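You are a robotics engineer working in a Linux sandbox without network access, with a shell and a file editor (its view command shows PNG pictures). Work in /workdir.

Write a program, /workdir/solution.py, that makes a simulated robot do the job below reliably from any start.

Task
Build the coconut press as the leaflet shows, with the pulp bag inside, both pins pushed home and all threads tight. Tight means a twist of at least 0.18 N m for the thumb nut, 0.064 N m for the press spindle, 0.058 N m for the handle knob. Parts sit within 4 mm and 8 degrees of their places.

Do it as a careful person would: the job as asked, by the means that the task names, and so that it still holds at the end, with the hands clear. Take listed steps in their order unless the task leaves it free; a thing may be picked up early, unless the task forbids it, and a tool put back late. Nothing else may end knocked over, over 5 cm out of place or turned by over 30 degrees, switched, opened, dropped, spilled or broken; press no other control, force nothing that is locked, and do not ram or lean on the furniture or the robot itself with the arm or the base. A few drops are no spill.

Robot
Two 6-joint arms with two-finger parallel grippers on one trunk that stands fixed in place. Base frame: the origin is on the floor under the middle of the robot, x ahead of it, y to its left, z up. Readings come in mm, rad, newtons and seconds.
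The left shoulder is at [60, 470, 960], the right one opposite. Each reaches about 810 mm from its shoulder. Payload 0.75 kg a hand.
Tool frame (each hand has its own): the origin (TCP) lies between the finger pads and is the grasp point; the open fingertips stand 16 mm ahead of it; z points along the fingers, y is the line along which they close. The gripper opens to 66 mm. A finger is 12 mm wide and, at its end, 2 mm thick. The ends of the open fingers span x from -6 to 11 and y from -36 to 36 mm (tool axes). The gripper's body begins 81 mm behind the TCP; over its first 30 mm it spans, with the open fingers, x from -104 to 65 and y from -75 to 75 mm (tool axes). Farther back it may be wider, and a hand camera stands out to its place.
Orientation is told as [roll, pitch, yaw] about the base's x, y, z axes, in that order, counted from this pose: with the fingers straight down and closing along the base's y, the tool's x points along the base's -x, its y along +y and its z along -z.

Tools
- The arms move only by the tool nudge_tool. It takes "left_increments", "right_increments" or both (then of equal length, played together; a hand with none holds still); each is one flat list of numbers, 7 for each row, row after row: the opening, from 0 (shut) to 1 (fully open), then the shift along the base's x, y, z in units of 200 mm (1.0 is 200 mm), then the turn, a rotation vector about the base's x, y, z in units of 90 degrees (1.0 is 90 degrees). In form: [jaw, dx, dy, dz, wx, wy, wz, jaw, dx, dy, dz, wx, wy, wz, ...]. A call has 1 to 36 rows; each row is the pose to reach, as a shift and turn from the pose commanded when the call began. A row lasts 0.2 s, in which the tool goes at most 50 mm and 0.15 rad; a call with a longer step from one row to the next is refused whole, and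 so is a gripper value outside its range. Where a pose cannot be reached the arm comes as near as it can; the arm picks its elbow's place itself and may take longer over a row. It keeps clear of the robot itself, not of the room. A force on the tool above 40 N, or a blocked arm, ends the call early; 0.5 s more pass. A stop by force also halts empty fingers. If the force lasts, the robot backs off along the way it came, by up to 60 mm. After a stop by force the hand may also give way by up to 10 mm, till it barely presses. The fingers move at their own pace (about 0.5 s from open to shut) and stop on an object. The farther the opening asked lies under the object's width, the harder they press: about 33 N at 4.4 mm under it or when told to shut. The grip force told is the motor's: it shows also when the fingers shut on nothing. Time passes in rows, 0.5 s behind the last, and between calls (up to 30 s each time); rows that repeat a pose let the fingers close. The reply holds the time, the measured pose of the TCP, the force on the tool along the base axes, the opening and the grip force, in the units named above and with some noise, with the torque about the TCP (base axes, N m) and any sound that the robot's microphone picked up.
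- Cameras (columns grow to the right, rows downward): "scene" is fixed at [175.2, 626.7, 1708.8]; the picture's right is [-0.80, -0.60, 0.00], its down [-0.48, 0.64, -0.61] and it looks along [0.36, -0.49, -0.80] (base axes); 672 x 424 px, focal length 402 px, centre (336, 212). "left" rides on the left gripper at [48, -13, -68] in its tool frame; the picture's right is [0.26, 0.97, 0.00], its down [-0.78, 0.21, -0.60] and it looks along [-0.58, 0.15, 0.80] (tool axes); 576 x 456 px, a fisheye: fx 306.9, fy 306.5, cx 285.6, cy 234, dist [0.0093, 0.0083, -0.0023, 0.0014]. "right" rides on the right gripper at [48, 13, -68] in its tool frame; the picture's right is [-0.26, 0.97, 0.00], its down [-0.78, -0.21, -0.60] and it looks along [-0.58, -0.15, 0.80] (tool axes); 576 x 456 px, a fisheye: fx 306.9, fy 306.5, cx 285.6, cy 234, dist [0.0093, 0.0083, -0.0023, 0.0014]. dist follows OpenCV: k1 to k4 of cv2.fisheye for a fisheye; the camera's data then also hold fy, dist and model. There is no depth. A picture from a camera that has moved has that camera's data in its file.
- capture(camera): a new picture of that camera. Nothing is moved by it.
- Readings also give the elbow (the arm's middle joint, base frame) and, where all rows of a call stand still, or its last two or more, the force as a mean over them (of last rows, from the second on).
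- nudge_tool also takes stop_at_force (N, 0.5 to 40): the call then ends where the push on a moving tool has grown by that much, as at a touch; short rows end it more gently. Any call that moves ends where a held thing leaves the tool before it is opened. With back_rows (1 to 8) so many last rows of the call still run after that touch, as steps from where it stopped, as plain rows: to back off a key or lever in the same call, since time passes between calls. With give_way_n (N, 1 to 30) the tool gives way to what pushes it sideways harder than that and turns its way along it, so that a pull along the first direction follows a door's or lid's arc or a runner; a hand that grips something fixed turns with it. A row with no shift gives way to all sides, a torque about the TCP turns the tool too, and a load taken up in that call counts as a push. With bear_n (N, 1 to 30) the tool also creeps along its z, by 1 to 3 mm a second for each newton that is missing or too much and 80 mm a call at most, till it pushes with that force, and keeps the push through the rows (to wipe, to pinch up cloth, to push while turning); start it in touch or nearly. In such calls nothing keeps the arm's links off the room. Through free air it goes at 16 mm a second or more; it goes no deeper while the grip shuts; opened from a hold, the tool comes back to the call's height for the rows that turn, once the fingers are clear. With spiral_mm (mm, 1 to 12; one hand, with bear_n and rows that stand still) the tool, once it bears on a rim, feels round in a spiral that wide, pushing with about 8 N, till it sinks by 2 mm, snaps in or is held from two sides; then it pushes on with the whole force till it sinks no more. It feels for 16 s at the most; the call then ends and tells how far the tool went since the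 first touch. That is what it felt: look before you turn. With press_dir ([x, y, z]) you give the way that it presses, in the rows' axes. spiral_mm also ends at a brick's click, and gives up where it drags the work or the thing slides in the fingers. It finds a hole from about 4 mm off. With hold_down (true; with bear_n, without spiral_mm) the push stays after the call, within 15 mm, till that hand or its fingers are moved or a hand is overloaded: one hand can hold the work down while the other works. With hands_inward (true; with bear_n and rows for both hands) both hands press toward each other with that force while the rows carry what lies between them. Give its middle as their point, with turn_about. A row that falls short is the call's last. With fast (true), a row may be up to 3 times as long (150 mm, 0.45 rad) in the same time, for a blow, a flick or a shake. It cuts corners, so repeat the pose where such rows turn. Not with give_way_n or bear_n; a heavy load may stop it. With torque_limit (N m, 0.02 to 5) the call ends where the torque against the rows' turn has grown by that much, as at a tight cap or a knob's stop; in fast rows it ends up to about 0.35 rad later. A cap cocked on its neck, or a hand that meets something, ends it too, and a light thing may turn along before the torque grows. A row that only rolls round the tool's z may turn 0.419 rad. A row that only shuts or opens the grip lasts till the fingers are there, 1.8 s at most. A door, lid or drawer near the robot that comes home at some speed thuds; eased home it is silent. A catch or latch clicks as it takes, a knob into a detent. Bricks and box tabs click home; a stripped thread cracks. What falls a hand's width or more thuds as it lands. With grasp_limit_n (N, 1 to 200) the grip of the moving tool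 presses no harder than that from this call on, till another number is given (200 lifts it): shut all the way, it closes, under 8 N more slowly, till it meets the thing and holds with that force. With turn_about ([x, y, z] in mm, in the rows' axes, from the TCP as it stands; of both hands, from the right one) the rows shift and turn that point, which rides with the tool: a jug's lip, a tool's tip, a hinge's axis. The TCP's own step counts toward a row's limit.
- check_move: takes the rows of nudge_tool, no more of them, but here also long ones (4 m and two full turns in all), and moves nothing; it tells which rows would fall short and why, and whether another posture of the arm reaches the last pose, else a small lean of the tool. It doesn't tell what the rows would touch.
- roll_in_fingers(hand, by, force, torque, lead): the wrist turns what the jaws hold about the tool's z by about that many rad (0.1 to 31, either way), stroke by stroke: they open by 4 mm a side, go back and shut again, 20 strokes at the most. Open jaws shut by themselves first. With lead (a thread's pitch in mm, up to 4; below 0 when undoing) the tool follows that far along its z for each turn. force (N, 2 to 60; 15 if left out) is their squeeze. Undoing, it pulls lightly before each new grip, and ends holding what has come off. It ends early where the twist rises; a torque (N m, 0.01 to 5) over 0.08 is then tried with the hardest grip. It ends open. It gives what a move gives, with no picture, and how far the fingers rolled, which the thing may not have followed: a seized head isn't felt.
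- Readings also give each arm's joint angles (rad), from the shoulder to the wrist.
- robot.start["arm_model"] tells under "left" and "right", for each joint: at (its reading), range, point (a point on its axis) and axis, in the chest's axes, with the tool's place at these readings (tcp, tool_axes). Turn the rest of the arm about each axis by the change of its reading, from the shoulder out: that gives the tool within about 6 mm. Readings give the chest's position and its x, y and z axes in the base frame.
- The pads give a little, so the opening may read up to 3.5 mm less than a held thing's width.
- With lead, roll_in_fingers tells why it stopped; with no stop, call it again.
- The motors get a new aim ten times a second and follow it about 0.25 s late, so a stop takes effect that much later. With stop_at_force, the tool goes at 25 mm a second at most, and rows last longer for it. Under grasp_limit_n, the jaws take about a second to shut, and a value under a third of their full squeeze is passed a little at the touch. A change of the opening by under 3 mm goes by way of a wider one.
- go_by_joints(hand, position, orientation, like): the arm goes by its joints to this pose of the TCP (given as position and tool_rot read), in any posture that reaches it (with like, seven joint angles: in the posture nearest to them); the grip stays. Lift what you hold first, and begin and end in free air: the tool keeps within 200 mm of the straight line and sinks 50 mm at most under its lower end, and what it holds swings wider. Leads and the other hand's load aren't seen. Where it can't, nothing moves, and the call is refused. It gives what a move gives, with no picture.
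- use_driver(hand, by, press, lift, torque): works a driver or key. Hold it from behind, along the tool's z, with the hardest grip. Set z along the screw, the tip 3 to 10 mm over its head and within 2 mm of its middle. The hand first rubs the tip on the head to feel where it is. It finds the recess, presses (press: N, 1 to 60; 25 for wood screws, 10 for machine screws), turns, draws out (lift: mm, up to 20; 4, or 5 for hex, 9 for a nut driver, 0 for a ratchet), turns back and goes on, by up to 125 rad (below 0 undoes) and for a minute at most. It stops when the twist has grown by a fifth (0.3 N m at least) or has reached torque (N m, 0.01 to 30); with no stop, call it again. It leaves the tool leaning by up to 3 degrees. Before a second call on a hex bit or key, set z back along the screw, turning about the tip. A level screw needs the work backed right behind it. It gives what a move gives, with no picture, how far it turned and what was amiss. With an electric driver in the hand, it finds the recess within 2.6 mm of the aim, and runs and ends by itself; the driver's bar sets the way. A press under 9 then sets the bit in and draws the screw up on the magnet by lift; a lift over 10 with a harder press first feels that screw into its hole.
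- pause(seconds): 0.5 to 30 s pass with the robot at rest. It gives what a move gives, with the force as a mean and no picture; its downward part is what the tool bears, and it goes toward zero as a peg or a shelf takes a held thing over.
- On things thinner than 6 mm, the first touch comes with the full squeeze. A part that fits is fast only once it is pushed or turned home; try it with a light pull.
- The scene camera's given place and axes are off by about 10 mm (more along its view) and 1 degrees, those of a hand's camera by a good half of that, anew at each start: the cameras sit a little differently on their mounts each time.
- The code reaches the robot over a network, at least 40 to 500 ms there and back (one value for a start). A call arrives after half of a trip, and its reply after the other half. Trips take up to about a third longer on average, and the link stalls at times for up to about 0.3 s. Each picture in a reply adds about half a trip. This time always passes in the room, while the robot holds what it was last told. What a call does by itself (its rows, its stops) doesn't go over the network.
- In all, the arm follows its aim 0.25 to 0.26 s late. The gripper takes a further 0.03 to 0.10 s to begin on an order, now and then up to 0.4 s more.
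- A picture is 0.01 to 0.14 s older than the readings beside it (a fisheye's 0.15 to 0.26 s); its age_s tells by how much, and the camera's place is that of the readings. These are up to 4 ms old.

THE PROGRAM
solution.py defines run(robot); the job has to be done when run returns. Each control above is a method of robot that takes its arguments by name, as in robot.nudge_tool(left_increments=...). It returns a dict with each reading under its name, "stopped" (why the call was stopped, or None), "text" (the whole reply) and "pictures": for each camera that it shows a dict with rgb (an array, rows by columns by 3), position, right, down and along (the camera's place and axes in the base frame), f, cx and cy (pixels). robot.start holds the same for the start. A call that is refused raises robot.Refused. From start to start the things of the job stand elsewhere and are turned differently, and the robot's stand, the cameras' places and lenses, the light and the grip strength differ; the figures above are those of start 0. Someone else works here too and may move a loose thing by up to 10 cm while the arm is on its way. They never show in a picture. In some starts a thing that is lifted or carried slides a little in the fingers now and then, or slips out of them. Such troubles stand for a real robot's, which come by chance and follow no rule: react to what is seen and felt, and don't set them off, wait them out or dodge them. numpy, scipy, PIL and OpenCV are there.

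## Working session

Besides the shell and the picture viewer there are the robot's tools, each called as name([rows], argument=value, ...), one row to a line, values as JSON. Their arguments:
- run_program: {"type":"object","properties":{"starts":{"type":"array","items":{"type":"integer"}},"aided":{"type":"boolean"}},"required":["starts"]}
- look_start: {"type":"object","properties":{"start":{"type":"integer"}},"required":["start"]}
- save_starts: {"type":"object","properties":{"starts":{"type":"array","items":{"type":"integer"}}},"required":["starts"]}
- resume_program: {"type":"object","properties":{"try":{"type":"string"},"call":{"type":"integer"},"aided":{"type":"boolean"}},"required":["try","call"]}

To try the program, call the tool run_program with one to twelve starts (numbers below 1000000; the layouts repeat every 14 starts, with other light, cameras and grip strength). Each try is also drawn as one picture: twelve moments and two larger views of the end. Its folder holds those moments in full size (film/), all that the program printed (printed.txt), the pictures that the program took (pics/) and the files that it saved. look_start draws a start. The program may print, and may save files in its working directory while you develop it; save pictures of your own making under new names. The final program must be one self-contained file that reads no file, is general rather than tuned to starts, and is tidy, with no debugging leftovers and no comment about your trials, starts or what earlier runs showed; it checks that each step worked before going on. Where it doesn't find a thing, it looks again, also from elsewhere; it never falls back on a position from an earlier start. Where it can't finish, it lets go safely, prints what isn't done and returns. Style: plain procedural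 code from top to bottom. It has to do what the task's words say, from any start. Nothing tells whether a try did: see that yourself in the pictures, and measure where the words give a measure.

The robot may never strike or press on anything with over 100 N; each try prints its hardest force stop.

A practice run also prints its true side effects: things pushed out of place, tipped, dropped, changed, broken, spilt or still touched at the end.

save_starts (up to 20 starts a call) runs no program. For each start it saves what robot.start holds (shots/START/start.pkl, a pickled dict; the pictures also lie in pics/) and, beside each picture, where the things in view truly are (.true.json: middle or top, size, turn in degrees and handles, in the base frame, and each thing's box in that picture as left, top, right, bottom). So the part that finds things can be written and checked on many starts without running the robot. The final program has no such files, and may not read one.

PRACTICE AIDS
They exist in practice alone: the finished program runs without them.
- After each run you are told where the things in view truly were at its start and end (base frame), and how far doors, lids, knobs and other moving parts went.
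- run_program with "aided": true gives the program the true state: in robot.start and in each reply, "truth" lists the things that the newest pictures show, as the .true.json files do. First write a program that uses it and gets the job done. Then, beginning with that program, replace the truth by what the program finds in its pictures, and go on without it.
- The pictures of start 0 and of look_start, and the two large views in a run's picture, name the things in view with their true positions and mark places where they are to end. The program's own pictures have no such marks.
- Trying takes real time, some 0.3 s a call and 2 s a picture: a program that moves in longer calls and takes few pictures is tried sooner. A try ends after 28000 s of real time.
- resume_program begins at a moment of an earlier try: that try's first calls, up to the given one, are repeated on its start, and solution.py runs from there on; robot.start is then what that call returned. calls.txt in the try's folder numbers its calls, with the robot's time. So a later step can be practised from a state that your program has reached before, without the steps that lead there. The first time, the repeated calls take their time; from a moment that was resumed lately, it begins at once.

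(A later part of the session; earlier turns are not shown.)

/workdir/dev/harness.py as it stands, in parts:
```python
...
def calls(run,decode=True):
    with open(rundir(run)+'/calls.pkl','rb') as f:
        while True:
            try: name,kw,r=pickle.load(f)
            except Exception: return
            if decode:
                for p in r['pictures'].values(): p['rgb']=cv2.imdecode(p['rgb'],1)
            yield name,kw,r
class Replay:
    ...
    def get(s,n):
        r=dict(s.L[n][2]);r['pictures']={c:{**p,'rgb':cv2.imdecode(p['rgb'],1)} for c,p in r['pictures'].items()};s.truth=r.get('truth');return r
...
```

```bash
cd /workdir; cat src/i_build.py
```

```text
# ---------------------------------------------------------------- the steps of the leaflet

def seats(name):
    """The poses at which a part is in its place."""
    kind, base = name.split()[0], levelled(pose('base'), pose('base')[2, 3])
    column = 'column ' + name[-1]
    socket = base @ shift((*SOCKETS[int((name[-1] == '1') == RIG['swapped'])], 0))
    if kind == 'bar':
        tops = [at(pose(n), (0, 0, 175)) for n in ('column 1', 'column 2')]
        return [shift((*np.mean(tops, axis=0)[:2], base[2, 3] + 159.3)) @ turn(2, np.arctan2(*np.subtract(*tops)[1::-1]))]
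    if kind == 'handle':
        return [shift(at(pose('spindle'), (0, 0, 73.5)) - 12 * UP) @ turn(2, yaw_of(pose('spindle')) + a) for a in (0, np.pi / 2)]
    return [{'column': lambda: socket @ shift(20.3 * UP),
             'pin': lambda: socket @ shift((0, 20.5, 45.8)) @ turn(0, np.pi / 2),
             'cup': lambda: base @ shift((*CUP_RING, 11)),
             'sieve': lambda: base @ shift((*CUP_RING, 30.5)),
             'pan': lambda: base @ shift((*MIDDLE, 63)),
             'dish': lambda: base @ shift((*MIDDLE, 67.5)),
             'barrel': lambda: base @ shift((*MIDDLE, 71.5)),
             'bag': lambda: shift((*at(pose('barrel'), 50 * UP)[:2], base[2, 3] + 72.5)),
             'disc': lambda: shift((*at(pose('barrel'), 60 * UP)[:2], base[2, 3] + 112)),
             'washer': lambda: shift(at(pose(column), 175 * UP) - 18 * UP),
             'nut': lambda: shift(at(pose(column), 175 * UP) - 12 * UP),
             'spindle': lambda: shift(at(pose('bar'), 18 * UP) - FITS[kind][0] * UP),
             'knob': lambda: shift((at(pose('spindle'), 73.5 * UP) + at(pose('handle'), 12 * UP)) / 2)}[kind]()]


ORDER = ['column 1', 'column 2', 'pin 1', 'pin 2', 'cup', 'sieve', 'pan', 'dish', 'barrel', 'bag', 'disc', 'bar',
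         'washer 1', 'washer 2', 'nut 1', 'nut 2', 'spindle', 'handle', 'knob']


def set_down(h, place):
    name = held(h)
    goal = hover(h, lambda: [place], 0, [])
    slide_in(h, goal, 2, 3)
    let_go(h, ARM[h]['width'] + 1)


def carry(name, h, grasp, width, place):
    pick(h, name, grasp, width)
    set_down(h, place)


def move_aside(name, keep_out=()):
    """Put a part down at another free place."""
    options = [(*best_grasp(name, pose(name), [place], 20 * UP), place) for place in free_spots(name, keep_out)]
    cost, *plan = min(options, key=lambda option: option[0], default=[np.inf])
    if not np.isfinite(cost):
        raise Failed('the %s cannot be moved aside' % name)
    note('clear', name)  #DEV
    carry(name, *plan)


def plan_drag():
    """The best shift of the base toward the robot, between the boards; the lane it needs; the parts that lie in it."""
    T = pose('base')
    plate = apply(T, oblong(112, 99, 0, n=(30, 30))[:, :3])
    outlines = {name: apply(pose(name), shape_of(name)['edges'][:, :3]) for name in PART if not PART[name]['lost']}
    sides = outlines['rack'][:, 1].max() + 15 - plate[:, 1].min(), outlines['board'][:, 1].min() - 15 - plate[:, 1].max()
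    options = []
    for way in [np.zeros(3)] + [np.array([x, y, 0]) for x in np.arange(table_front() + 18 - plate[:, 0].min(), -15, 8)
                                for y in np.linspace(*sides, 6)]:
        lane = [shift(share * way) @ T for share in (0.3, 0.65, 1, 1 - 8 / min(way[0], -1))]
        blocking = [name for name in ORDER if name in outlines and way.any()
                    and distance(apply(inv(lane), outlines[name]), [box(112, 99, 0, 99)]).min() < 6]
        far = norm(at(lane[2], (*MIDDLE, 220)) - SHOULDER['right'])
        options.append((np.exp((far - 540) / 50) + len(blocking) + 0.3 * way.any(), way, lane, blocking))
    return min(options, key=lambda option: option[0])[1:]


def drag_socket(socket, way):
    """Take one socket of the base in the fingers and pull it; the soft arm must be urged well beyond the goal."""
    poses, widths, own = grasps('base')
    own[np.abs(at(poses[0], PAD)[:, 0] - socket[0]) > 50] = np.inf
    costs = np.array([own + grasp_costs(h, 'base', pose('base'), way)[0] for h in HANDS])
    if not np.isfinite(costs.min()):
        return False
    h, grasp, width = HANDS[costs.min(1).argmin()], poses[0, costs.min(0).argmin()], widths[0]
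    park(OTHER[h])
    reach_for(h, 'base', grasp, width, 2)
    set_jaw(h, 0)
    goal = tool(h)[:3, 3] + way
    for urge in (12, 18, 23, 28, 33):
        left = goal - tool(h)[:3, 3]
        note('  drag', left)  #DEV
        if left @ way > 5 * norm(way) and ARM[h]['width'] > width - 6:
            glide(h, shift(left * (1 + urge / norm(left))) @ tool(h), 6, True)
    let_go(h, width + 8)
    locate('base', [pose('base')])
    return True


def draw_base_near():
    """Walk the base toward the robot by its sockets, after moving aside what lies in its way."""
    way, lane, blocking = plan_drag()
    for name in blocking:
        move_aside(name, [('base', T) for T in lane])
    sockets = np.c_[SOCKETS, (0, 0)]
    goals = apply(pose('base'), sockets) + way
    for _ in range(4):
        ways = goals - apply(pose('base'), sockets)
        if ways[:, 0].mean() > -14:
            return
        for k in np.argsort(ways[:, 0] + 0.3 * goals[:, 0]):
            if drag_socket(SOCKETS[k], ways[k] * min(1, (55 + abs(ways[k, 0] - ways[1 - k, 0])) / norm(ways[k]))):
                break


def draw_by_end(name, end):
    """Pull one end of a long part that lies too far for a grasp toward the robot, with the shut fingertips on it."""
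    local = ((95, 0, 18) if name == 'bar' else (50, 0, 12)) * np.array([end, 1, 1])
    h = min(HANDS, key=lambda h: norm(at(pose(name), local) - SHOULDER[h]))
    way = (SHOULDER[h] - at(pose(name), local)) * (1, 1, 0)
    way *= 55 / norm(way)
    heading, tilt = np.array(np.meshgrid(ROUND, ANY_TILT)).reshape(2, -1) * DEG
    poses = tool_pose((0, 0, 0), heading, tilt) @ shift(-np.c_[3 - 4 * np.sign(-tilt), 0 * tilt, 16 + 0 * tilt])
    cost = sum(effort(h, shift(at(pose(name), local) + step) @ poses, 0, (name,)) for step in (-5 * UP, 25 * UP)) + tilt ** 2
    cost += strain(h, shift(at(pose(name), local) + way) @ poses)
    if not np.isfinite(cost.min()):
        return
    park(OTHER[h])
    set_jaw(h, 40)
    travel(h, shift(at(pose(name), local) + 25 * UP) @ poses[cost.argmin()])
    if spot(sight(h), name, 2, 5):
        T = shift(at(pose(name), local)) @ poses[cost.argmin()]
        set_jaw(h, 0)
        glide(h, shift(2 * UP) @ T, 5)
        steps = [share * way - 11 * UP for share in np.linspace(0, 1, 12)] + [way, way + 15 * UP, way + 40 * UP]
        send(h, inverse(h, shift(steps[:1] + steps) @ T)[0])
    locate(name, [pose(name)])


def pair_up(kind):
    """Of two like parts, let the one farther left go to the socket farther left."""
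    one, two = kind + ' 1', kind + ' 2'
    if (pose(one) - pose(two))[1, 3] * (seats('column 1')[0] - seats('column 2')[0])[1, 3] < 0:
        PART[one], PART[two] = PART[two], PART[one]


def plan_fetch(name):
    """The cheapest way to get the part into a hand that can put it in its place: cost, function and arguments."""
    kind, goals = name.split()[0], seats(name)
    lift = goals[0][:3, 2] * (FITS[kind][0] + 20)
    watch = 'base' if FITS[kind][2] == ['base'] else None
    cost, h, grasp, width = best_grasp(name, pose(name), goals, lift, watch)
    plans = [(cost, pick, (h, name, grasp, width))]
    if cost > 7 and kind not in ('bag', 'washer', 'nut', 'knob'):
        cost, *plan = plan_hand_over(name, goals, lift, watch)
        plans.append((cost + 1, hand_over, (name, *plan)))
    if cost > 7 and kind not in ('column', 'pin', 'spindle'):
        for place in free_spots(name):
            first, second = best_grasp(name, pose(name), [place], 20 * UP), best_grasp(name, place, goals, lift, watch)
            plans.append((max(first[0], second[0]) + 2 + 0.1 * second[0], carry, (name, *first[1:], place)))
    return min(plans, key=lambda plan: plan[0])


def clear_the_way(name):
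    """Move aside the loose part that keeps the hands most from this one, or from its place."""
    places = [pose(name), seats(name)[0]]
    loose = [other for other in ORDER if other != name and not PART[other]['built'] and not PART[other]['lost']]
    loose = sorted(loose, key=lambda other: min(norm((pose(other) - T)[:2, 3]) for T in places) - 2 * shape_of(other)['radius'])[:4]
    for other in loose:
        PART[other]['lost'] = True
        cost = plan_fetch(name)[0]
        if cost < 12:
            break
    for each in loose:
        PART[each]['lost'] = False
    if loose and cost < 12:
        move_aside(other, [('unknown', shift((*T[:2, 3], TABLE))) for T in places + [pose(other)]])


def fetch(name):
    """Get the part into a hand that can put it in its place."""
    for end in np.copysign(1, -pose(name)[0, 0]) * np.array([1, -1, 1, -1]):
        if name in ('bar', 'handle') and best_grasp(name, pose(name), [pose(name)], UP)[0] > 12:
            draw_by_end(name, end)
    for _ in range(3):
        cost, action, arguments = plan_fetch(name)
        if cost > 15:
            clear_the_way(name)
            cost, action, arguments = plan_fetch(name)
        note('PLAN', name, cost, action.__name__)  #DEV
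        if np.isfinite(cost):
            action(*arguments)
        if PART[name]['holder']:
            return PART[name]['holder']
    raise Failed('no hand can take the %s to its place' % name)


def misfit(name):
    """How far a part is from its place: sideways, along its axis, and by angle."""
    off = inv(seats(name)[0]) @ pose(name)
    middle = at(off, (0, 0, shape_of(name)['edges'][:, 2].max() / 2))
    return norm(middle[:2]), off[2, 3], np.hypot(np.arccos(min(off[2, 2], 1)), (name == 'pan') * yaw_of(off))


def is_seated(name):
    """Whether the part is in its place, or on its thread. Parts that have play there are held to a closer measure."""
    kind, (aside, along, angle) = name.split()[0], misfit(name)
    has_play = kind in ('cup', 'sieve', 'pan', 'dish', 'barrel', 'bag', 'disc')
    return (not PART[name]['holder'] and aside < (3 if has_play else 4.5) and angle < 7 * DEG
            and -5 < along < (FITS[kind][0] - 1.5 if kind in THREADS else 3.5))


def inspect(h, name):
    """Look at a part that the hand has just let go of, from elsewhere if need be."""
    if not spot(sight(h), name, 1.5, 4) and not spot(glance(pose(name)[:3, 3], 1)[0], name, 2, 4):
        PART[name]['doubt'] = True
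        raise Failed('the %s is not seen where it was put' % name)


def install(name):
    """Bring a part to its place; the other hand's camera helps with the bar, which hides the studs, and after a failure."""
    kind = name.split()[0]
    depth, _, guides = FITS[kind]
    if name == 'handle' and not PART[name]['holder']:
        find_square()
    h = PART[name]['holder'] or fetch(name)
    goal = hover(h, lambda: seats(name), depth, [guide.replace('#', name[-1]) for guide in guides],
                 kind == 'bar' or PART[name]['tries'] > 0, kind in THREADS)
    PART[name]['tries'] += 1
    try:
        if kind in THREADS:
            start_thread(h, goal @ shift((depth - LEAD_IN) * UP))
        else:
            slide_in(h, goal, 3, 3)
    except Failed:
        if held(h):
            glide(h, shift((depth + 15 - offset(h, goal)[2]) * goal[:3, 2]) @ tool(h), 5, True)
        raise
    let_go(h, ARM[h]['width'] + 1)
    inspect(h, name)
    note('PLACED', name, *misfit(name)[:2], misfit(name)[2] / DEG)  #DEV
    if not is_seated(name):
        PART[name]['doubt'] = True
        raise Failed('the %s does not sit in its place' % name)


def screw(name):
    """Turn the part home, stroke by stroke."""
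    pitch = THREADS[name.split()[0]][0]
    h, grasp, width, start, end = best_stroke(name, (pose(name)[2, 3], seats(name)[0][2, 3]))
    note('STROKE', h, np.arccos(-grasp[2, 2]) / DEG, (start - end) / DEG)  #DEV
    middle = at(grasp, PAD)
    park(OTHER[h])
    stand_upright(name, middle, start)
    reach_for(h, name, grasp, width)
    for _ in range(45):
        stand_upright(name, middle, start)
        angle, tight = stroke(h, name, grasp, start, end, misfit(name)[1] - 1.8)
        note('  stroke', pose(name)[:3, 3] - (0, 0, TABLE), misfit(name)[1], (start - angle) / DEG, twist_on(h))  #DEV
        PART[name]['T'] = shift(pitch * (angle - start) / (2 * np.pi) * UP) @ pose(name)
        if tight:
            RIG.get('after', lambda *a: 0)(h, name, grasp, angle)  #DEV
            break
        set_jaw(h, gape(width))
        swing(h, pose(name)[:3, 3], grasp, angle, start)
        spot(sight(h), name, 1, 3)
        trim(h, PAD, at(pose(name), middle), 1.3)
    let_go(h, width)
    inspect(h, name)
    note('TIGHT', name, tight, *misfit(name))  #DEV
    if not tight or misfit(name)[1] > 3.5:
        raise Failed('the %s did not come tight in its place' % name)


def stand_upright(name, pivot, yaw):
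    """A round part on its thread stands upright, and may be taken as turned to any angle."""
    PART[name]['T'] = shift(at(pose(name), pivot)) @ turn(2, yaw) @ shift(-pivot)


def find_square():
    """Turn the spindle's pose to the faces of its square, as close pictures show them."""
    yaws, matches, pics = np.arange(0, 90, 5) * DEG, 0, []
    for _ in range(3):
        pics.append(look_at(at(pose('spindle'), 68 * UP), 55, unlike=pics))
        if spot(steadied(pics[-1]), 'spindle', 0.5, 2):
            cov = np.diag([0.3, 0.3, 0.3, 0.002, 0.002, 0.01]) ** 2
            matches += np.array([fit(pics[-1:], 'square', pose('spindle') @ turn(2, yaw), cov)[2] for yaw in yaws]) ** 3
    mean = np.sum(matches * np.exp(4j * yaws))
    if not mean:
        raise Failed('the square of the spindle was not seen')
    PART['spindle']['T'] = pose('spindle') @ turn(2, np.angle(mean) / 4)
    note('SQUARE', yaw_of(pose('spindle')) / DEG, np.int32(100 * matches))  #DEV


def recover():
    """After a failure: empty hands open and rise."""
    for h in HANDS:
        if not held(h) and tool(h)[2, 3] < 1020:
            set_jaw(h, max(ARM[h]['width'] + 8, 30))
            glide(h, backed(tool(h), 25), 5, True)


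def build_in(name):
    """One step of the leaflet."""
    if not is_seated(name):
        install(name)
    PART[name]['built'] = True
    if name.split()[0] in THREADS:
        RIG.get('check', lambda *a: 0)('screw ' + name)  #DEV
        screw(name)


def likely_poses(name):
    """Where to begin looking for a part: where it was, or below if it fell, or in its place if it was near that."""
    T = pose(name)
    poses = [levelled(T, ground(T[None, :2, 3])[0]) if PART[name]['lost'] else T]
    return seats(name) + poses if PART[name]['tries'] and misfit(name)[0] < 12 else poses


def persist(step, *arguments):
    """Do a step; after a failure, look again for what is in doubt and try anew."""
    for attempt in range(6):
        try:
            if attempt:
                recover()
            for name, part in list(PART.items()):
                if part['doubt'] or (part['lost'] and name in arguments):
                    if not locate(name, likely_poses(name) if part['doubt'] else ()) and name in arguments:
                        if attempt == 0 and name.startswith('washer'):
                            move_aside('handle', [('handle', pose('handle'))])
                        raise Failed('the %s was not found' % name)
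            return step(*arguments)
        except Failed as trouble:
            note('FAILED', trouble)  #DEV
            last = trouble
    raise last


def lay_down(h):
    """Lay what the hand holds on a free place of the table."""
    name = held(h)
    turns = turn(2, DEG * ROUND[::2])
    rests = (turns[:, None] @ rests_of(name, True)[-1] @ turns).reshape(-1, 4, 4)
    tools = np.vstack([shift(rise * UP) @ place @ rests @ inv(PART[name]['T']) for place in free_spots(name) for rise in (1, 8)])
    cost = effort(h, tools, ARM[h]['width'] + 8, (name,)) + strain(h, shift(30 * UP) @ tools) + tools[:, 2, 3] / 2
    if not np.isfinite(cost.min()):
        raise Failed('there is no place to lay down the %s' % name)
    travel(h, shift(30 * UP) @ tools[cost.argmin()])
    glide(h, tools[cost.argmin()], 5, True)
    let_go(h, ARM[h]['width'] + 1)


def stand_clear():
    for h in HANDS:
        if held(h):
            lay_down(h)
    for h in sorted(HANDS, key=lambda h: -tool(h)[2, 3]):
        park(h)


def run(robot):
    start_up(robot)
    to_do = list(ORDER)
    try:
        persist(take_stock)
        persist(draw_base_near)
        for name in ORDER:
            if name.endswith('1'):
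                pair_up(name[:-2])
            persist(build_in, name)
            to_do.remove(name)
    except Failed as trouble:
        print('Stopped: %s. Not done: %s.' % (trouble, ', '.join(to_do)))
        recover()
    try:
        persist(stand_clear)
    except Failed as trouble:
        print('The hands are not clear: %s.' % trouble)
```

```bash
cd /workdir; cat src/b_shapes.py; cat dev/harness.py; cat dev/ed.py; cat dev/R dev/L dev/D; cat dev/dry.py; ls runs | tail -30; nproc; uptime
```

```text
# ---------------------------------------------------------------- shapes of the parts
# An edge sample is a row of point, direction and radius (not zero for the outline of a cylinder).
# A solid is a row of roundness, centre x and y, two sizes (half sides, or inner and outer radius), bottom and top.

def ring(r, z, centre=(0, 0), n=40, arc=(0, 360)):
    a = DEG * (arc[0] + (arc[1] - arc[0]) * (np.arange(n) + 0.5) / n)
    return np.c_[centre[0] + r * np.cos(a), centre[1] + r * np.sin(a), z + 0 * a, -np.sin(a), np.cos(a), 0 * a, 0 * a]


def line(a, b, n=8, r=0.):
    along = np.subtract(b, a) / norm(np.subtract(b, a))
    return np.c_[np.linspace(a, b, n + 2)[1:-1], np.tile(along, (n, 1)), np.full(n, r)]


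def flanks(r, z0, z1, n=6):
    return np.r_[line((0, 0, z0), (0, 0, z1), n, r), line((0, 0, z0), (0, 0, z1), n, -r)]


def oblong(hx, hy, z, centre=(0, 0), n=(5, 5)):
    corner = [(centre[0] + a * hx, centre[1] + b * hy, z) for a, b in ((-1, -1), (1, -1), (1, 1), (-1, 1))]
    return np.vstack([line(corner[i], corner[(i + 1) % 4], n[i % 2]) for i in range(4)])


def uprights(hx, hy, z0, z1, centre=(0, 0), n=6):
    corners = [(centre[0] + a * hx, centre[1] + b * hy) for a in (-1, 1) for b in (-1, 1)]
    return np.vstack([line((*c, z0), (*c, z1), n) for c in corners])


def cross_hole(r, x, y, z):
    return ring(r, y, (x, z), 14)[:, [0, 2, 1, 3, 5, 4, 6]]


def tube(inner, outer, z0, z1, centre=(0, 0)):
    return 1, *centre, inner, outer, z0, z1


def box(hx, hy, z0, z1, centre=(0, 0)):
    return 0, *centre, hx, hy, z0, z1


def shape(edges, solids, colour=None, paint=(), level=0., turns=0):
    """paint: points of the given colour. level: height of the clearest edges. turns: half turns that look unlike."""
    solids = np.array(solids, float).reshape(-1, 7)
    paint = np.vstack(paint)[:, :3] if colour else None
    edges = np.vstack(edges)
    return dict(edges=edges, solids=solids, colour=colour, paint=paint, level=level, turns=turns,
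                radius=norm(edges[:, :3], axis=1).max() + 5)


SOCKETS = ((-95, 33), (95, 33))
MIDDLE, CUP_RING, RACK = (0, 33), (0, -63), (70, -30)
SHAPES = {
    'board': shape([oblong(160, 140, 10, n=(36, 36))], [box(160, 140, 0, 10)],
                   'wood', [oblong(150, 130, 10), oblong(120, 100, 10)], 10, 1),
    'rack': shape([oblong(160, 140, 10, n=(36, 36)), oblong(18, 95, 32.4, RACK, (4, 14))],
                  [box(160, 140, 0, 10), box(18, 95, 0, 32.4, RACK)]
                  + [box(18, 4, 0, 18, (135, y)) for y in (70, -70)] + [box(15, 4, 0, 18, (5, y)) for y in (-30, -100)]
                  + [box(10, 8, 0, 29, (-92, y)) for y in (0, -56)],
                  'wood', [oblong(150, 130, 10), oblong(120, 100, 10)], 10, 2),
    'leaflet': shape([line((0, -210, 0), (0, 210, 0), 40), line((0, -210, 0), (0, -210, 200), 20),
                      line((0, 210, 0), (0, 210, 200), 20)], [box(10, 210, 0, 300, (10, 0))],
                     'white', [line((0, -210, 5), (0, 210, 5), 40)], 0, 2),
    'unknown': shape([oblong(90, 100, 190)], [box(90, 100, 0, 190)]),
    'base': shape([oblong(110.2, 97.2, z, n=(16, 16)) + (0, 0, 0, 0, 0, 0, r) for z in (1.5, 8.5) for r in (-1.5, 1.5)]
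                  + [ring(r, z, MIDDLE, 36, (-72, 252)) for r, z in ((61.8, 68.3), (60.3, 68.5), (60.3, 63.8))]
                  + [ring(r, z, MIDDLE, 24) for r, z in ((62, 54.2), (39.7, 21.2), (49.9, 10.2))]
                  + [ring(r, 12, CUP_RING, 20) for r in (27.8, 26.2)]
                  + [e for c in SOCKETS for e in (
                      oblong(14.9, 14.9, 59.4, c, (7, 7)), oblong(14.9, 14.9, 10.4, c), oblong(7.5, 7.5, 59.4, c),
                      uprights(14.9, 14.9, 10, 59, c), cross_hole(3.5, c[0], 18.1, 45.8))],
                  [box(111.6, 98.6, 1.5, 8.5), box(110.2, 97.2, 0, 10), tube(0, 61.8, 54.2, 63, MIDDLE),
                   tube(60.4, 62, 62, 68.4, MIDDLE), tube(0, 39.7, 0, 58, MIDDLE)] + [box(14.9, 14.9, 0, 59.4, c) for c in SOCKETS],
                  'green', [oblong(100, 88, 10), ring(40, 63, MIDDLE, 8)], 10, 2),
    'column': shape([uprights(7, 7, 3, 139, n=16), oblong(7, 7, 139), oblong(7, 7, 2.5), flanks(3.8, 139, 177, 14),
                     ring(3.2, 179, n=14), ring(3.8, 157, n=10), cross_hole(3.2, 0, -7, 25.4), cross_hole(3.2, 0, 7, 25.4)],
                    [box(7, 7, 2.5, 139), tube(0, 3.7, 139, 178)], 'steel', [oblong(5.5, 5.5, 139)], 139, 1),
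    'pin': shape([flanks(7.9, 39, 59, 8), flanks(2.8, 8, 36, 12), flanks(2.3, 3, 5, 2), ring(6.8, 61, n=24), ring(6.2, 37, n=24),
                  ring(0.8, 0, n=6)], [tube(0, 7.8, 38.5, 59.5), tube(0, 6.2, 37, 61), tube(0, 2.7, 8, 40)],
                 'red', [ring(8, 45, n=10), ring(8, 55, n=10)], 12, 2),
    'cup': shape([ring(27.5, 32.5), ring(25.8, 32.5), ring(23.9, 2, n=20), ring(24.8, 0, n=20)],
                 [tube(25.8, 27.3, 28, 32), tube(24.4, 25.6, 6, 28), tube(0, 24, 0, 2)], 'steel',
                 [ring(26.3, 32, n=12), ring(12, 2, n=8)], 32),
    'sieve': shape([ring(28.3, 25.3), ring(25.1, 25.3), ring(28.3, 13), flanks(28.3, 13, 25, 4)],
                   [tube(25.1, 28.2, 13, 25), tube(0, 18, 0, 9)], 'red', [ring(26.5, 25, n=16)], 25),
    'pan': shape([ring(r, z, n=n, arc=(-78, 258)) for r, z, n in ((58.3, 18, 56), (56.9, 18, 56), (56.9, 1.8, 28), (58.3, 0.5, 28))]
                 + [line((x, -58, 13.2), (x, -86, 13.2), 12) for x in (-11.5, 11.5)] + [line((-9, -86, 2), (9, -86, 2))],
                 [tube(56.9, 58.3, 0.5, 18), tube(0, 57, 0.5, 1.8), box(11.5, 14, 0, 2, (0, -72))]
                 + [box(0.7, 14, 0, 13.2, (x, -72)) for x in (-10.8, 10.8)],
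                 'steel', [ring(40, 2, n=12), line((0, -58, 3), (0, -86, 3), 6)], 18, 2),
    'dish': shape([ring(52.3, 26, n=56), ring(51.2, 26, n=56), ring(51.2, 3.8), ring(52.3, 0)],
                  [tube(51.2, 52.3, 0, 26), tube(0, 52, 0, 3.8)], 'brass', [ring(51.2, 20, n=20), ring(52.3, 20, n=20)], 26),
    'barrel': shape([ring(47.3, 70, n=56), ring(45.6, 70, n=56), ring(45.6, 0, n=28), ring(47.3, 0, n=28),
                     flanks(47.3, 0, 70)], [tube(45.6, 47.3, 0, 70)], 'steel', [ring(46.5, 70, n=24)], 70),
    'bag': shape([ring(39.5, 33), flanks(40, 5, 32), ring(38, 1), ring(8.5, 54, n=16), ring(7.6, 44.3, n=16), flanks(7.8, 41, 48, 4)],
                 [tube(0, 39.5, 3, 33), tube(0, 33, 0, 38), tube(0, 7.6, 0, 54)],
                 'white', [ring(30, 39, n=12), ring(18, 40, n=8)], 32),
    'disc': shape([ring(42.1, 7.2), ring(42.1, 0, n=24), ring(15.3, 40, n=28), ring(16, 7.2, n=16), flanks(16, 7, 39)],
                  [tube(0, 42.1, 0, 7.2), tube(0, 15.9, 0, 39.3)], 'steel', [ring(34, 7.2, n=12), ring(8, 40, n=6)], 7),
    'bar': shape([oblong(111, 15, 18, n=(26, 6)), oblong(111, 15, 0, n=(16, 4)), uprights(111, 15, 0, 18, n=3),
                  ring(4.7, 18, (-95, 0), 14), ring(4.7, 18, (95, 0), 14), ring(7.3, 18, n=20)],
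                 [box(111, 15, 0, 18)], 'green', [oblong(104, 10, 18, n=(10, 1))], 18, 1),
    'washer': shape([ring(10.8, 6, n=28), ring(4.3, 6, n=14), ring(10.8, 0, n=20)], [tube(0, 10.8, 0, 6)],
                    'steel', [ring(7.5, 6, n=10)], 6),
    'nut': shape([ring(13.7, 14, n=32), ring(3.9, 14, n=12), ring(13.7, 0, n=28), flanks(13.7, 0, 14, 3)],
                 [tube(0, 13.7, 0, 14)], 'brass', [ring(9, 14, n=10)], 14),
    'spindle': shape([flanks(6.9, 3, 46, 12), ring(13, 46.3, n=32), ring(13, 61.3, n=32), flanks(13, 46, 61.3),
                      flanks(2.5, 74, 84, 5), ring(2, 84.5, n=6)],
                     [tube(0, 6.8, 0, 47), tube(0, 13, 46.3, 61.3), tube(0, 4.8, 61, 73.5), tube(0, 2.4, 73, 84.5)],
                     'steel', [ring(10, 61.5, n=10)], 62),
    'square': shape([uprights(4.8, 4.8, 61.5, 73.5, n=8), oblong(4.8, 4.8, 73.5, n=(7, 7)), oblong(4.8, 4.8, 61.6, n=(7, 7))],
                    [box(4.8, 4.8, 61, 73.5)]),
    'handle': shape([e for z in (0.3, 11.7) for s in (-1, 1) for e in (
        line((15, 7.1 * s, z), (60, 7.1 * s, z)), line((-15, 7.1 * s, z), (-60, 7.1 * s, z)),
        line((59.8 * s, -7, z), (59.8 * s, 7, z), 4))] + [oblong(13.8, 11.7, 12), oblong(13.8, 11.7, 0), oblong(5.4, 5.4, 12, n=(4, 4))],
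                    [box(59.8, 7.1, 0.3, 11.7), box(13.8, 11.7, 0, 12)], 'black',
                    [line((15, 0, 12), (60, 0, 12)), line((-15, 0, 12), (-60, 0, 12))], 12, 1),
    'knob': shape([ring(11.5, 16, n=32), ring(12, 0, n=28), flanks(12, 0, 15)], [tube(0, 12, 0, 14.5), tube(0, 10, 0, 16)],
                  'red', [ring(8, 17, n=10), ring(3, 17, n=4)], 15),
}


def finger_edges(width):
    sides = []
    for s in (-1, 1):
        y = s * (width / 2 + np.array([1.9, 13.23, 0, 5.53]))
        sides += [line((7.97, y[0], 16), (13.19, y[1], -10), 14), line((-1.81, y[2], 16), (-22, y[3], -40), 20),
                  line((7, y[2], 16), (-0.8, y[2], 16), 6)]
    return np.vstack(sides)


"""dev wrapper: logs calls, streams replies to calls.pkl, saves checkpoints"""
import os,sys
os.environ['OMP_NUM_THREADS']=os.environ['OPENBLAS_NUM_THREADS']='1'
import re,glob,types,pickle,time,numpy as np,cv2,traceback
np.set_printoptions(precision=1,suppress=True,linewidth=220)
def source(): return ''.join(open(f).read() for f in sorted(glob.glob('/workdir/src/[a-y]_*.py')))
def load(path=None):
    m=types.ModuleType('sol');sys.modules['sol']=m
    if path: open(path,'w').write(source());exec(compile(source(),os.path.abspath(path),'exec'),m.__dict__)
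    else:
        for f in sorted(glob.glob('/workdir/src/[a-y]_*.py')): exec(compile(open(f).read(),f,'exec'),m.__dict__)
    return m
def fmt(a): return ' '.join('%.2f'%x if isinstance(x,(float,np.floating)) else str(x) for x in a)
class Tap:
    def __init__(s,robot,S,n=0):
        s.robot=robot;s.start=robot.start;s.Refused=robot.Refused;s.f=open('calls.pkl','wb');s.n=n;open('n0','w').write(str(n));s.log=open('log.txt','w');s.t=robot.start.get('t',0);s.S=S;s.truth=robot.start.get('truth')
        s.put('start',{},robot.start);S.note=s.note
    def note(s,*a,seen=None):
        if seen:
            if not seen[3]: return
            with open('seen.pkl','ab') as f: pickle.dump((s.n,seen[1],seen[3],seen[2],seen[0]['camera'],np.float32(s.S.expected_edges(*seen[:3])[0])),f)
        print('%d %.0f'%(s.n,s.t),fmt(a),file=s.log,flush=True)
    def put(s,name,kw,r):
        r=dict(r);r['pictures']={c:{**p,'rgb':cv2.imencode('.png',p['rgb'])[1]} for c,p in (r.get('pictures') or {}).items()}
        pickle.dump((name,kw,r),s.f);s.f.flush()
    def __getattr__(s,name):
        def call(**kw):
            r=getattr(s.robot,name)(**kw);s.n+=1;s.t=r.get('t',s.t);s.truth=r.get('truth',s.truth);s.put(name,kw,r)
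            for l in r.get('text','').split('\n'):
                if not re.match(r'(stops so far|t:|left_|right_|chest|taken|(left|right) joints allow|$)',l): s.note('TEXT',l[:170])
            return r
        return call
    def checkpoint(s,tag):
        S=s.S;os.makedirs('ck',exist_ok=True);s.note('CHECKPOINT',tag,'cpu',time.process_time())
        np.save(f'ck/{s.n}.npy',key(S.RIG['reply']))
        pickle.dump(({k:v for k,v in S.RIG.items() if k not in('robot','after','check')},S.ARM,S.PART,S.FILTER),open(f'ck/{s.n}.pkl','wb'))
def restore(S,path,robot):
    for d,v in zip((S.RIG,S.ARM,S.PART,S.FILTER),pickle.load(open(path,'rb'))): d.clear();d.update(v)
    S.RIG['robot']=robot
def rundir(run): return glob.glob(f'/workdir/runs/{run}')[0]
def calls(run,decode=True):
    with open(rundir(run)+'/calls.pkl','rb') as f:
        while True:
            try: name,kw,r=pickle.load(f)
            except Exception: return
            if decode:
                for p in r['pictures'].values(): p['rgb']=cv2.imdecode(p['rgb'],1)
            yield name,kw,r
class Replay:
    """feeds recorded replies back; moves are matched loosely, captures in order"""
    class Refused(Exception): pass
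    class End(BaseException): pass
    def __init__(s,run,S,n=0):
        s.L=list(calls(run,False));s.n=n;s.start=s.get(n);S.note=lambda *a,**k:print(s.n,fmt(a))
    def get(s,n):
        r=dict(s.L[n][2]);r['pictures']={c:{**p,'rgb':cv2.imdecode(p['rgb'],1)} for c,p in r['pictures'].items()};s.truth=r.get('truth');return r
    def __getattr__(s,name):
        def call(**kw):
            if name=='go_by_joints' and s.L[s.n+1][0]!=name: raise s.Refused()
            s.n+=1
            if s.n>=len(s.L) or s.L[s.n][0]!=name: raise s.End(f'diverged at {s.n}: {name}')
            return s.get(s.n)
        return call
def packed(pics): return [{**{k:v for k,v in p.items() if k not in('grain','clear')},'rgb':cv2.imencode('.png',p['rgb'])[1]} for p in pics]
def unpacked(S,pics):
    for p in pics: p['rgb']=cv2.imdecode(p['rgb'],1);S.attend(p)
    return pics

def begin(robot,run=None,n=0):
    S=load('sol.py');tap=Tap(robot,S,n)
    if run: restore(S,rundir(run)+f'/ck/{n}.pkl',tap);S.take_reply(robot.start) if 'left_width' in robot.start else 0
    else: S.start_up(tap)
    return S,tap
def stream(path):
    with open(path,'rb') as f:
        while True:
            try: yield pickle.load(f)
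            except Exception: return
def short(e): return '%s: %s @ %s'%(type(e).__name__,e,' '.join('%s:%d'%(f.name,f.lineno) for f in traceback.extract_tb(e.__traceback__)[1:]))
def guarded(f):
    def run(robot):
        try: f(robot)
        except Exception as e: print(short(e))
    return run

def go(robot,upto='knob',frm=None):
    """the steps of run(), with checkpoints"""
    frm=whence(robot);S,tap=begin(robot,*(frm or ()));S.RIG['check']=tap.checkpoint
    for p in S.PART.values(): p.setdefault('tries',0)
    if os.path.exists('/workdir/dev/hook.py'): exec(open('/workdir/dev/hook.py').read(),S.__dict__)
    if not frm: S.persist(S.take_stock)
    if not S.RIG.get('drawn'): tap.checkpoint('drag');S.persist(S.draw_base_near);S.RIG['drawn']=1
    for n in S.ORDER[:S.ORDER.index(upto)+1]:
        if not S.PART[n].get('tight' if n.split()[0] in S.THREADS else 'built'):
            tap.checkpoint(n)
            if n[-1]=='1' and not S.PART[n]['built']: S.pair_up(n[:-2])
            S.persist(S.build_in,n);S.PART[n]['tight']=True
    S.persist(S.stand_clear);tap.checkpoint('end');return S,tap

def key(r): return np.r_[r['left_position'],r['right_position'],r['left_width'],r['right_width'],100*np.array(r['right_tool_rot'])]
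def whence(robot):
    """the checkpoint whose readings are nearest to robot.start"""
    if robot.start.get('t',1)<0.5: return None
    if 'left_position' not in robot.start: return eval(open('/workdir/dev/ck').read())
    fs=glob.glob('/workdir/runs/*/ck/*.npy');k=key(robot.start);f=min(sorted(fs),key=lambda f:np.linalg.norm(np.load(f)-k))
    return f.split('/')[-3],int(os.path.basename(f)[:-4])
import glob,re
def _f(k): return glob.glob(f'/workdir/src/{k}_*.py')[0]
def rep(k,a,b,n=1):
    s=open(_f(k)).read();assert s.count(a)>=1 and (n==0 or s.count(a)==n),(k,a,s.count(a));open(_f(k),'w').write(s.replace(a,b))
def fn(k,name,new):
    """replace a whole top-level function"""
    s=open(_f(k)).read();a=s.index('\ndef '+name+'(')+1;m=re.search(r'\n\n\n(?=\S)',s[a:]);b=a+m.end() if m else len(s)
    open(_f(k),'w').write(s[:a]+(new.strip('\n')+('\n\n\n' if m else '\n\n') if new else '')+s[b:])

def sh(name,new):
    s=open(_f('b')).read();a=s.index("    '%s': shape("%name);b=a+1+re.search(r"\n(    '\w+': shape|\})",s[a:]).start()
    open(_f('b'),'w').write(s[:a]+"    '%s': shape(%s),\n"%(name,new)+s[b:])
#!/bin/bash
# R run : short report
for d in /workdir/runs/$1*/; do echo "== $(basename $d)"; grep -E "PLACED|FAILED|TEXT|LOCATE|STOCK|STOPPED|wiggled|clear|TIGHT" $d/log.txt | python3 -c "
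import sys,re
o=[]
for l in sys.stdin:
    w=l.split()
    if w[2]=='PLACED':
        a,b,c=map(float,w[-3:]);o.append(''.join(w[3:-3])+'@'+w[0]+('(%.1f,%.1f,%.0f)'%(a,b,c) if a>1.5 or abs(b)>1.5 or c>2.5 else ''))
    elif w[2]=='wiggled': o.append('~')
    else: o.append('<'+re.sub(r' +',' ',' '.join(w[:1]+w[2:]))[:90]+'>')
print(' '.join(o).replace('~ ','~')[:${2:-900}])"; done
#!/bin/bash
# L run from to [pattern]
awk -v a=$2 -v b=${3:-99999} '$1>=a && $1<=b' /workdir/runs/${1/_/_start}/log.txt | grep -v "saw fingers\|saw rack\|saw board" | grep -E "${4:-.}" | sed 's/\[ */[/g; s/  */ /g; s/ \]/]/g' | cut -d' ' -f1,3- | cut -c1-200
bash par.sh dry.py 2>&1 | cut -c1-400 | sed -E 's/ [a-z]+[12]?:p[0-5]\b//g'
"""planner only: perfect arm, parts where the survey found them"""
from off import *
def dry(l,verbose=False):
    S=load();sv(S,l);P,F,_=pickle.load(open(f'st{l}.pkl','rb'));S.PART.update(P);S.FILTER.update(F);S.FILTER['x']*=0;log=[];S.note=lambda *a,**k:(log.append(a),verbose and print(fmt(a)))
    S.RIG.update(random=np.random.default_rng(0),swapped=bool(S.pose('base')[0,0]>0))
    for n,p in P.items():
        p['lost']=p.get('score',1)<.3 or (n.startswith('washer') and p['score']<.36);p['built']=False;p['tries']=0;p['doubt']=False
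        if n.startswith('column'): p['T']=S.shift((*p['T'][:2,3],750))@S.turn(2,np.pi/2)
    for h in S.HANDS: S.ARM[h].update(read=S.inverse(h,S.tool_pose((260,-430*S.SIDE[h],1050),0,0))[0],width=66,jaw=66,load=0)
    def send(h,path,*a,**k):
        assert np.isfinite(path).all();S.ARM[h]['read']=path[-1];return True
    def jaw(h,o,f=0): S.ARM[h].update(jaw=o,width=o or sys._getframe(1).f_locals.get('width',0))
    def slide(h,goal,*a,**k): S.glide(h,goal@S.inv(S.PART[S.held(h)]['T']))
    S.send,S.set_jaw,S.snap,S.observe,S.trim,S.slide_in=send,jaw,lambda h:dict(hand=h,tool=S.tool(h)),lambda *a,**k:True,lambda *a,**k:0,slide
    def locate(n,*a):
        f=sys._getframe(1).f_locals
        if 'socket' in f: S.PART[n]['T']=S.shift(f['way'])@S.pose(n)
        if 'local' in f:
            T=S.pose(n);a=S.at(T,f['local'])+.8*f['way'];b=S.at(T,f['local']*(-.55,0,1));d=(a-b)*f['end']
            S.PART[n]['T']=S.shift(a)@S.turn(2,np.arctan2(d[1],d[0]))@S.shift(-f['local']);log.append(('drawn',))
        return True
    S.locate=locate;S.start_thread=lambda h,g:slide(h,g);S.fit=lambda *a:(0,0,np.random.rand())
    S.twist_on=lambda h:.3*(S.misfit(sys._getframe(1).f_locals['name'])[1]<.5)
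    return S,log
if __name__=='__main__':
  for l in eval(sys.argv[1]):
    S,log=dry(l,len(sys.argv)>2);out=[];t0=time.time()
    for n in ['drag']*hasattr(S,'draw_base_near')+S.ORDER:
        log.clear();S.PART.get(n,{})['lost']=False
        try:
            if n=='drag': S.draw_base_near();out.append('%s%s'%(np.int32(S.pose('base')[:2,3]),[a[1] for a in log if a[0]=='clear']));continue
            if n[-1]=='1': S.PART[n[:-1]+'2']['lost']=False;S.pair_up(n[:-2])
            S.build_in(n);out.append('D'*log.count(('drawn',))+''.join('(%s)'%a[1] for a in log if a[0]=='clear')+n[:4].strip()+n[-1:]*n[-1].isdigit()+':'+''.join('%s%.0f'%(a[3][0],a[2]) for a in log if a[0]=='PLAN')+''.join('/%s%.0f,%.0f'%(a[1][0],*a[2:]) for a in log if a[0]=='STROKE'))
        except Exception as e:
            out.append('!%s<%s>'%(n,short(e).split(' @')[-1].split()[-1] if 'Failed' in short(e) else short(e)))
            if n!='drag': S.put(n,S.seats(n)[0],S.LOOSE)
            for h in S.HANDS: S.ARM[h]['read']=S.inverse(h,S.tool_pose((260,-430*S.SIDE[h],1050),0,0))[0]
    print(l,*out,round(time.time()-t0))
014_start5
015_start5
016_start5
017_start5
018_start2
018_start5
018_start6
019_start5
020_start10
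020_start2
020_start5
020_start6
021_start5
022_start5
023_start5
024_start5
025_start5
026_start5
027_start28
027_start29
027_start30
027_start31
027_start32
027_start33
027_start34
027_start35
027_start37
027_start38
027_start40
027_start41
2
 10:02:01 up  9:38,  0 users,  load average: 1.26, 1.70, 1.22
```

```bash
cd /workdir/dev; cat S; for s in 31 33 40; do echo == $s; grep -E "CHECKPOINT|STROKE|TIGHT" ../runs/027_start$s/log.txt | awk '{printf "%s ", $0; printf "| "}' | sed 's/CHECKPOINT //g; s/cpu [0-9.]*//g' | cut -c1-1300; echo; grep -c " stroke " ../runs/027_start$s/log.txt; done
```

```text
#!/bin/bash
# S run from to : screwing log in short
./L $1 ${2:-0} ${3:-99999} "PLACED|FAILED|TEXT|started|pulled|STROKE|stroke|TIGHT|wigg|step|SQUARE" | python3 -c "
import sys,re,numpy as np
o=''
for l in sys.stdin:
    w=re.sub(r'[][]',' ',l).split()
    if w[1]=='step': d=np.hypot(float(w[4]),float(w[5]));o+=' %d'%round(100*float(w[3]))+('(%.0fmm)'%d if d>2.5 else '')
    elif w[1]=='stroke': o+=' @%.1f|'%float(w[5])
    elif w[1]=='wiggled': o+='~'
    else: o+='\n'+l.strip()[:130]
print(o)"
== 31
87 183 drag  | 161 407 column 1  | 199 499 column 2  | 252 606 pin 1  | 283 671 pin 2  | 332 779 cup  | 355 824 sieve  | 379 870 pan  | 406 923 dish  | 433 980 barrel  | 463 1037 bag  | 497 1108 disc  | 533 1202 bar  | 581 1304 washer 1  | 614 1368 washer 2  | 644 1426 nut 1  | 673 1484 screw nut 1  | 673 1484 STROKE right 0.00 300.00 | 798 1775 TIGHT nut 1 True 1.52 -0.65 0.02 | 798 1775 nut 2  | 824 1828 screw nut 2  | 824 1828 STROKE left 0.00 300.00 | 950 2121 TIGHT nut 2 True 0.46 -1.43 0.01 | 950 2121 spindle  | 981 2185 screw spindle  | 981 2185 STROKE left 45.00 120.00 | 1210 2660 TIGHT spindle True 1.05 0.81 0.01 | 1210 2660 handle  | 1250 2752 knob  | 1283 2819 screw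 knob  | 1283 2819 STROKE left 50.00 120.00 | 1560 3383 TIGHT hard 35:2 80:15 115:4 160:3 198:-1 237:13 277:2 316:22 353:13 396:32 437:-4 474:29 514:13 549:26 | 1565 3390 TIGHT knob True 1.78 -0.09 0.01 | 1566 3395 end  | 

58
== 33
96 222 drag  | 185 419 column 1  | 225 497 column 2  | 261 564 pin 1  | 328 694 pin 2  | 425 931 cup  | 451 977 sieve  | 477 1024 pan  | 504 1079 dish  | 530 1123 barrel  | 563 1176 bag  | 601 1244 disc  | 635 1304 bar  | 685 1388 washer 1  | 722 1450 washer 2  | 755 1504 nut 1  | 791 1568 screw nut 1  | 791 1568 STROKE left 5.00 300.00 | 919 1844 TIGHT nut 1 True 1.79 -0.93 0.01 | 919 1844 nut 2  | 943 1890 screw nut 2  | 943 1890 STROKE right 5.00 300.00 | 1023 2091 TIGHT nut 2 True 0.66 1.10 0.01 | 1023 2091 spindle  | 1058 2154 screw spindle  | 1058 2154 STROKE left 25.00 135.00 | 1129 2321 TIGHT spindle True 0.42 1.77 0.01 | 1129 2321 handle  | 1196 2464 knob  | 1232 2529 screw knob  | 1232 2529 STROKE left 30.00 135.00 | 1385 2840 TIGHT hard 42:11 80:8 118:20 151:32 199:18 231:32 270:32 312:31 360:20 395:14 435:27 477:16 522:9 559:14 | 1390 2846 TIGHT knob True 0.98 -0.02 0.02 | 1391 2852 end  | 

43
== 40
87 158 drag  | 165 358 column 1  | 204 427 column 2  | 238 490 pin 1  | 294 619 pin 2  | 367 773 cup  | 401 830 sieve  | 442 909 pan  | 474 965 dish  | 503 1012 barrel  | 653 1335 bag  | 698 1412 disc  | 731 1468 bar  | 860 1753 washer 1  | 895 1812 washer 2  | 966 1982 nut 1  | 1005 2074 screw nut 1  | 1005 2074 STROKE right 5.00 300.00 | 1130 2331 TIGHT nut 1 True 0.21 -1.21 0.02 | 1130 2331 nut 2  | 1153 2371 screw nut 2  | 1153 2371 STROKE left 0.00 300.00 | 1309 2660 TIGHT nut 2 True 3.01 -0.97 0.02 | 1309 2660 spindle  | 1377 2800 screw spindle  | 1377 2800 STROKE right 5.00 195.00 | 1470 2988 TIGHT spindle True 1.85 1.83 0.00 |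 1470 2988 handle  | 1510 3060 knob  | 1534 3102 screw knob  | 1534 3102 STROKE right 20.00 165.00 | 1718 3438 TIGHT hard 23:20 66:22 96:34 141:34 178:34 225:25 262:28 305:23 340:24 380:33 422:12 465:17 505:15 549:19 | 1723 3445 TIGHT knob True 0.30 -0.70 0.02 | 1724 3449 end  | 

36
```

```bash
cd /workdir; cat solution.py; cp solution.py dev/wrapper.py; cat > solution.py <<'E'
import sys,time
sys.path.insert(0,'/workdir/dev')
import harness
def run(robot):
    t=time.time();robot.pause(seconds=15);print(t%10000,time.time()%10000)
E
```

```text
import sys; sys.path.insert(0,'/workdir/dev')
from harness import *
@guarded
def run(robot): go(robot,*eval(open('/workdir/dev/from').read()))
```

run_program(starts=[0], aided=true)

```text
start 0: the program ran to its end; ended at 16 s after 1 calls; force stops 0; side effects: none; picture: runs/028_start0/film.png
truly, at the start (base frame, mm): press base middle [609.0, 31.0, 775.0], turned 7.0 degrees; square column middle [626.0, -292.0, 839.0], turned -90.0 degrees; locking pin middle [451.0, -262.0, 766.0], turned -90.0 degrees; thick washer middle [700.0, -364.0, 753.0], turned -147.0 degrees; square column middle [626.0, -362.0, 839.0], turned -90.0 degrees; locking pin middle [451.0, -318.0, 766.0], turned -90.0 degrees; thick washer middle [435.0, -2.0, 743.0], turned 174.0 degrees; milk cup middle [381.0, 415.0, 762.0], turned -155.0 degrees; little sieve middle [497.0, 500.0, 752.0], turned 132.0 degrees; spouted pan middle [643.0, 458.0, 759.0], turned 151.0 degrees; drain dish middle [654.0, 244.0, 763.0], turned -90.0 degrees; perforated barrel middle [494.0, 241.0, 785.0], turned 2.0 degrees; pulp bag middle [423.0, 84.0, 767.0], turned -179.0 degrees; pressure disc middle [481.0, 403.0, 770.0],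 turned -90.0 degrees; cross bar middle [753.0, -333.0, 755.0], turned -60.0 degrees; turning handle middle [564.0, -341.0, 764.0], turned 71.0 degrees
truly, at the end (base frame, mm): press base middle [609.0, 31.0, 775.0], turned 7.0 degrees; square column middle [626.0, -292.0, 839.0], turned -90.0 degrees; locking pin middle [451.0, -262.0, 766.0], turned -90.0 degrees; thick washer middle [700.0, -364.0, 753.0], turned -147.0 degrees; square column middle [626.0, -362.0, 839.0], turned -90.0 degrees; locking pin middle [451.0, -318.0, 766.0], turned -90.0 degrees; thick washer middle [435.0, -2.0, 743.0], turned 174.0 degrees; milk cup middle [381.0, 415.0, 762.0], turned -155.0 degrees; little sieve middle [497.0, 500.0, 752.0], turned 132.0 degrees; spouted pan middle [643.0, 458.0, 759.0], turned 151.0 degrees; drain dish middle [654.0, 244.0, 763.0], turned -90.0 degrees; perforated barrel middle [494.0, 241.0, 785.0], turned 2.0 degrees; pulp bag middle [423.0, 84.0, 767.0], turned -179.0 degrees; pressure disc middle [481.0, 403.0, 770.0], turned -90.0 degrees; cross bar middle [753.0, -333.0, 755.0], turned -60.0 degrees; turning handle middle [564.0, -341.0, 764.0], turned 71.0 degrees
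169.69128727912903 177.08638310432434
```

run_program(starts=[1], aided=true)

```text
start 1: the program ran to its end; ended at 16 s after 1 calls; force stops 0; side effects: none; picture: runs/029_start1/film.png
truly, at the start (base frame, mm): press base middle [516.0, 42.0, 775.0], turned -90.0 degrees; square column middle [576.0, -292.0, 839.0], turned -90.0 degrees; locking pin middle [401.0, -262.0, 766.0], turned -90.0 degrees; thick washer middle [374.0, -406.0, 750.0], turned -167.0 degrees; square column middle [576.0, -362.0, 839.0], turned -90.0 degrees; locking pin middle [401.0, -318.0, 766.0], turned -90.0 degrees; thick washer middle [387.0, -299.0, 753.0], turned -89.0 degrees; milk cup middle [369.0, 61.0, 756.0], turned -83.0 degrees; little sieve middle [451.0, 500.0, 752.0], turned -160.0 degrees; spouted pan middle [600.0, 409.0, 759.0], turned -106.0 degrees; drain dish middle [604.0, 244.0, 763.0], turned -90.0 degrees; perforated barrel middle [349.0, 245.0, 785.0], turned -161.0 degrees; pulp bag middle [335.0, -128.0, 776.0], turned 160.0 degrees; pressure disc middle [339.0, 385.0, 769.0], turned 7.0 degrees; cross bar middle [680.0, -151.0, 755.0], turned -85.0 degrees; turning handle middle [311.0, -288.0, 746.0], turned 86.0 degrees
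truly, at the end (base frame, mm): press base middle [516.0, 42.0, 775.0], turned -90.0 degrees; square column middle [576.0, -292.0, 839.0], turned -90.0 degrees; locking pin middle [401.0, -262.0, 766.0], turned -90.0 degrees; thick washer middle [374.0, -406.0, 750.0], turned -167.0 degrees; square column middle [576.0, -362.0, 839.0], turned -90.0 degrees; locking pin middle [401.0, -318.0, 766.0], turned -90.0 degrees; thick washer middle [387.0, -299.0, 753.0], turned -89.0 degrees; milk cup middle [369.0, 61.0, 756.0], turned -83.0 degrees; little sieve middle [451.0, 500.0, 752.0], turned -160.0 degrees; spouted pan middle [600.0, 409.0, 759.0], turned -106.0 degrees; drain dish middle [604.0, 244.0, 763.0], turned -90.0 degrees; perforated barrel middle [349.0, 245.0, 785.0], turned -161.0 degrees; pulp bag middle [335.0, -128.0, 776.0], turned 160.0 degrees; pressure disc middle [339.0, 385.0, 769.0], turned 7.0 degrees; cross bar middle [680.0, -151.0, 755.0], turned -85.0 degrees; turning handle middle [311.0, -288.0, 746.0], turned 86.0 degrees
204.71342515945435 211.1699845790863
```

```bash
cd /workdir; cp dev/wrapper.py solution.py; cd dev; cat rel.py; cat > cen.py <<'E'
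"""true and estimated offsets of the parts with play, after each step"""
from harness import *
N=dict(cup='milk cup',sieve='little sieve',pan='spouted pan',dish='drain dish',barrel='perforated barrel',bag='pulp bag',disc='pressure disc')
for d in sorted(glob.glob('/workdir/runs/%s*'%sys.argv[1])):
    run=os.path.basename(d);ev=[]
    for l in open(d+'/log.txt'):
        w=l.split()
        if w[2]=='PLACED' and w[3] in list(N)+['bar','spindle','knob']: ev.append((int(w[0]),w[3],float(w[-3])))
    if not ev: continue
    last={};shown={};out=[];n0=int(open(d+'/n0').read());placed=[]
    for n,(name,kw,r) in enumerate(calls(run,False),n0):
        for t in r.get('truth') or []:
            if r['pictures']: last[t['name']]=t
        for m,k,est in ev:
            if m==n:
                placed.append(k);b=last['press base'];a=np.radians(b['turn']) if 'turn' in b else np.radians(b['turn_deg']);R=np.array([[np.cos(a),-np.sin(a)],[np.sin(a),np.cos(a)]]);s=''
                for p in dict.fromkeys(placed):
                    if p in N and N[p] in last:
                        o=(np.array(last[N[p]]['middle'][:2])-b['middle'][:2])@R-eval(sys.argv[2]).get(p,eval(sys.argv[2])['dish'])
                        if p==k or np.linalg.norm(o-shown.get(p,o))>1.3: s+=' %s(%.0f,%.0f)'%(p[:4] if p!=k else '',*o);shown[p]=o
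                out.append(k[:4]+('%.1f'%est if k in N else '')+s.replace(' (','('))
    print(run[-2:],' | '.join(out))
E
python - <<'E'
from harness import *
for name,kw,r in calls('027_start31',False):
    print(r['truth'][0]);break
E
```

```text
"""rel.py run:a:b:regex : true places relative to the base's middle"""
from harness import *
for arg in sys.argv[1:]:
  run,a,b,pat=arg.split(':');run=run.replace('_','_start');a,b=int(a),int(b);n0=int(open(rundir(run)+'/n0').read());last=None;out=[]
  for n,(name,kw,r) in enumerate(calls(run,False),n0):
    if n>b: break
    if name=='capture':
        for x in r['truth']:
            if 'base' in x['name']: y=np.radians(x['yaw']);m=np.array(x['centre'])+(-33*np.sin(y),33*np.cos(y),-775)
        o=['%s %.1f %.1f %d t%d'%(x['name'].split()[-1][:4],*(x['centre']-m),x['tilt']) for x in r['truth'] if n>=a and re.search(pat,x['name']) and np.linalg.norm((x['centre']-m)[:2])<120]
        if o and o!=last: out.append('%d: '%n+', '.join(o))
        last=o
  print(run,' | '.join(out))
{'name': 'press base', 'centre': [511.0, 28.0, 775.0], 'size': [224.0, 198.0, 71.0], 'yaw': -90.0, 'tilt': 0, 'foot_top_z': [740.0, 811.0]}
```

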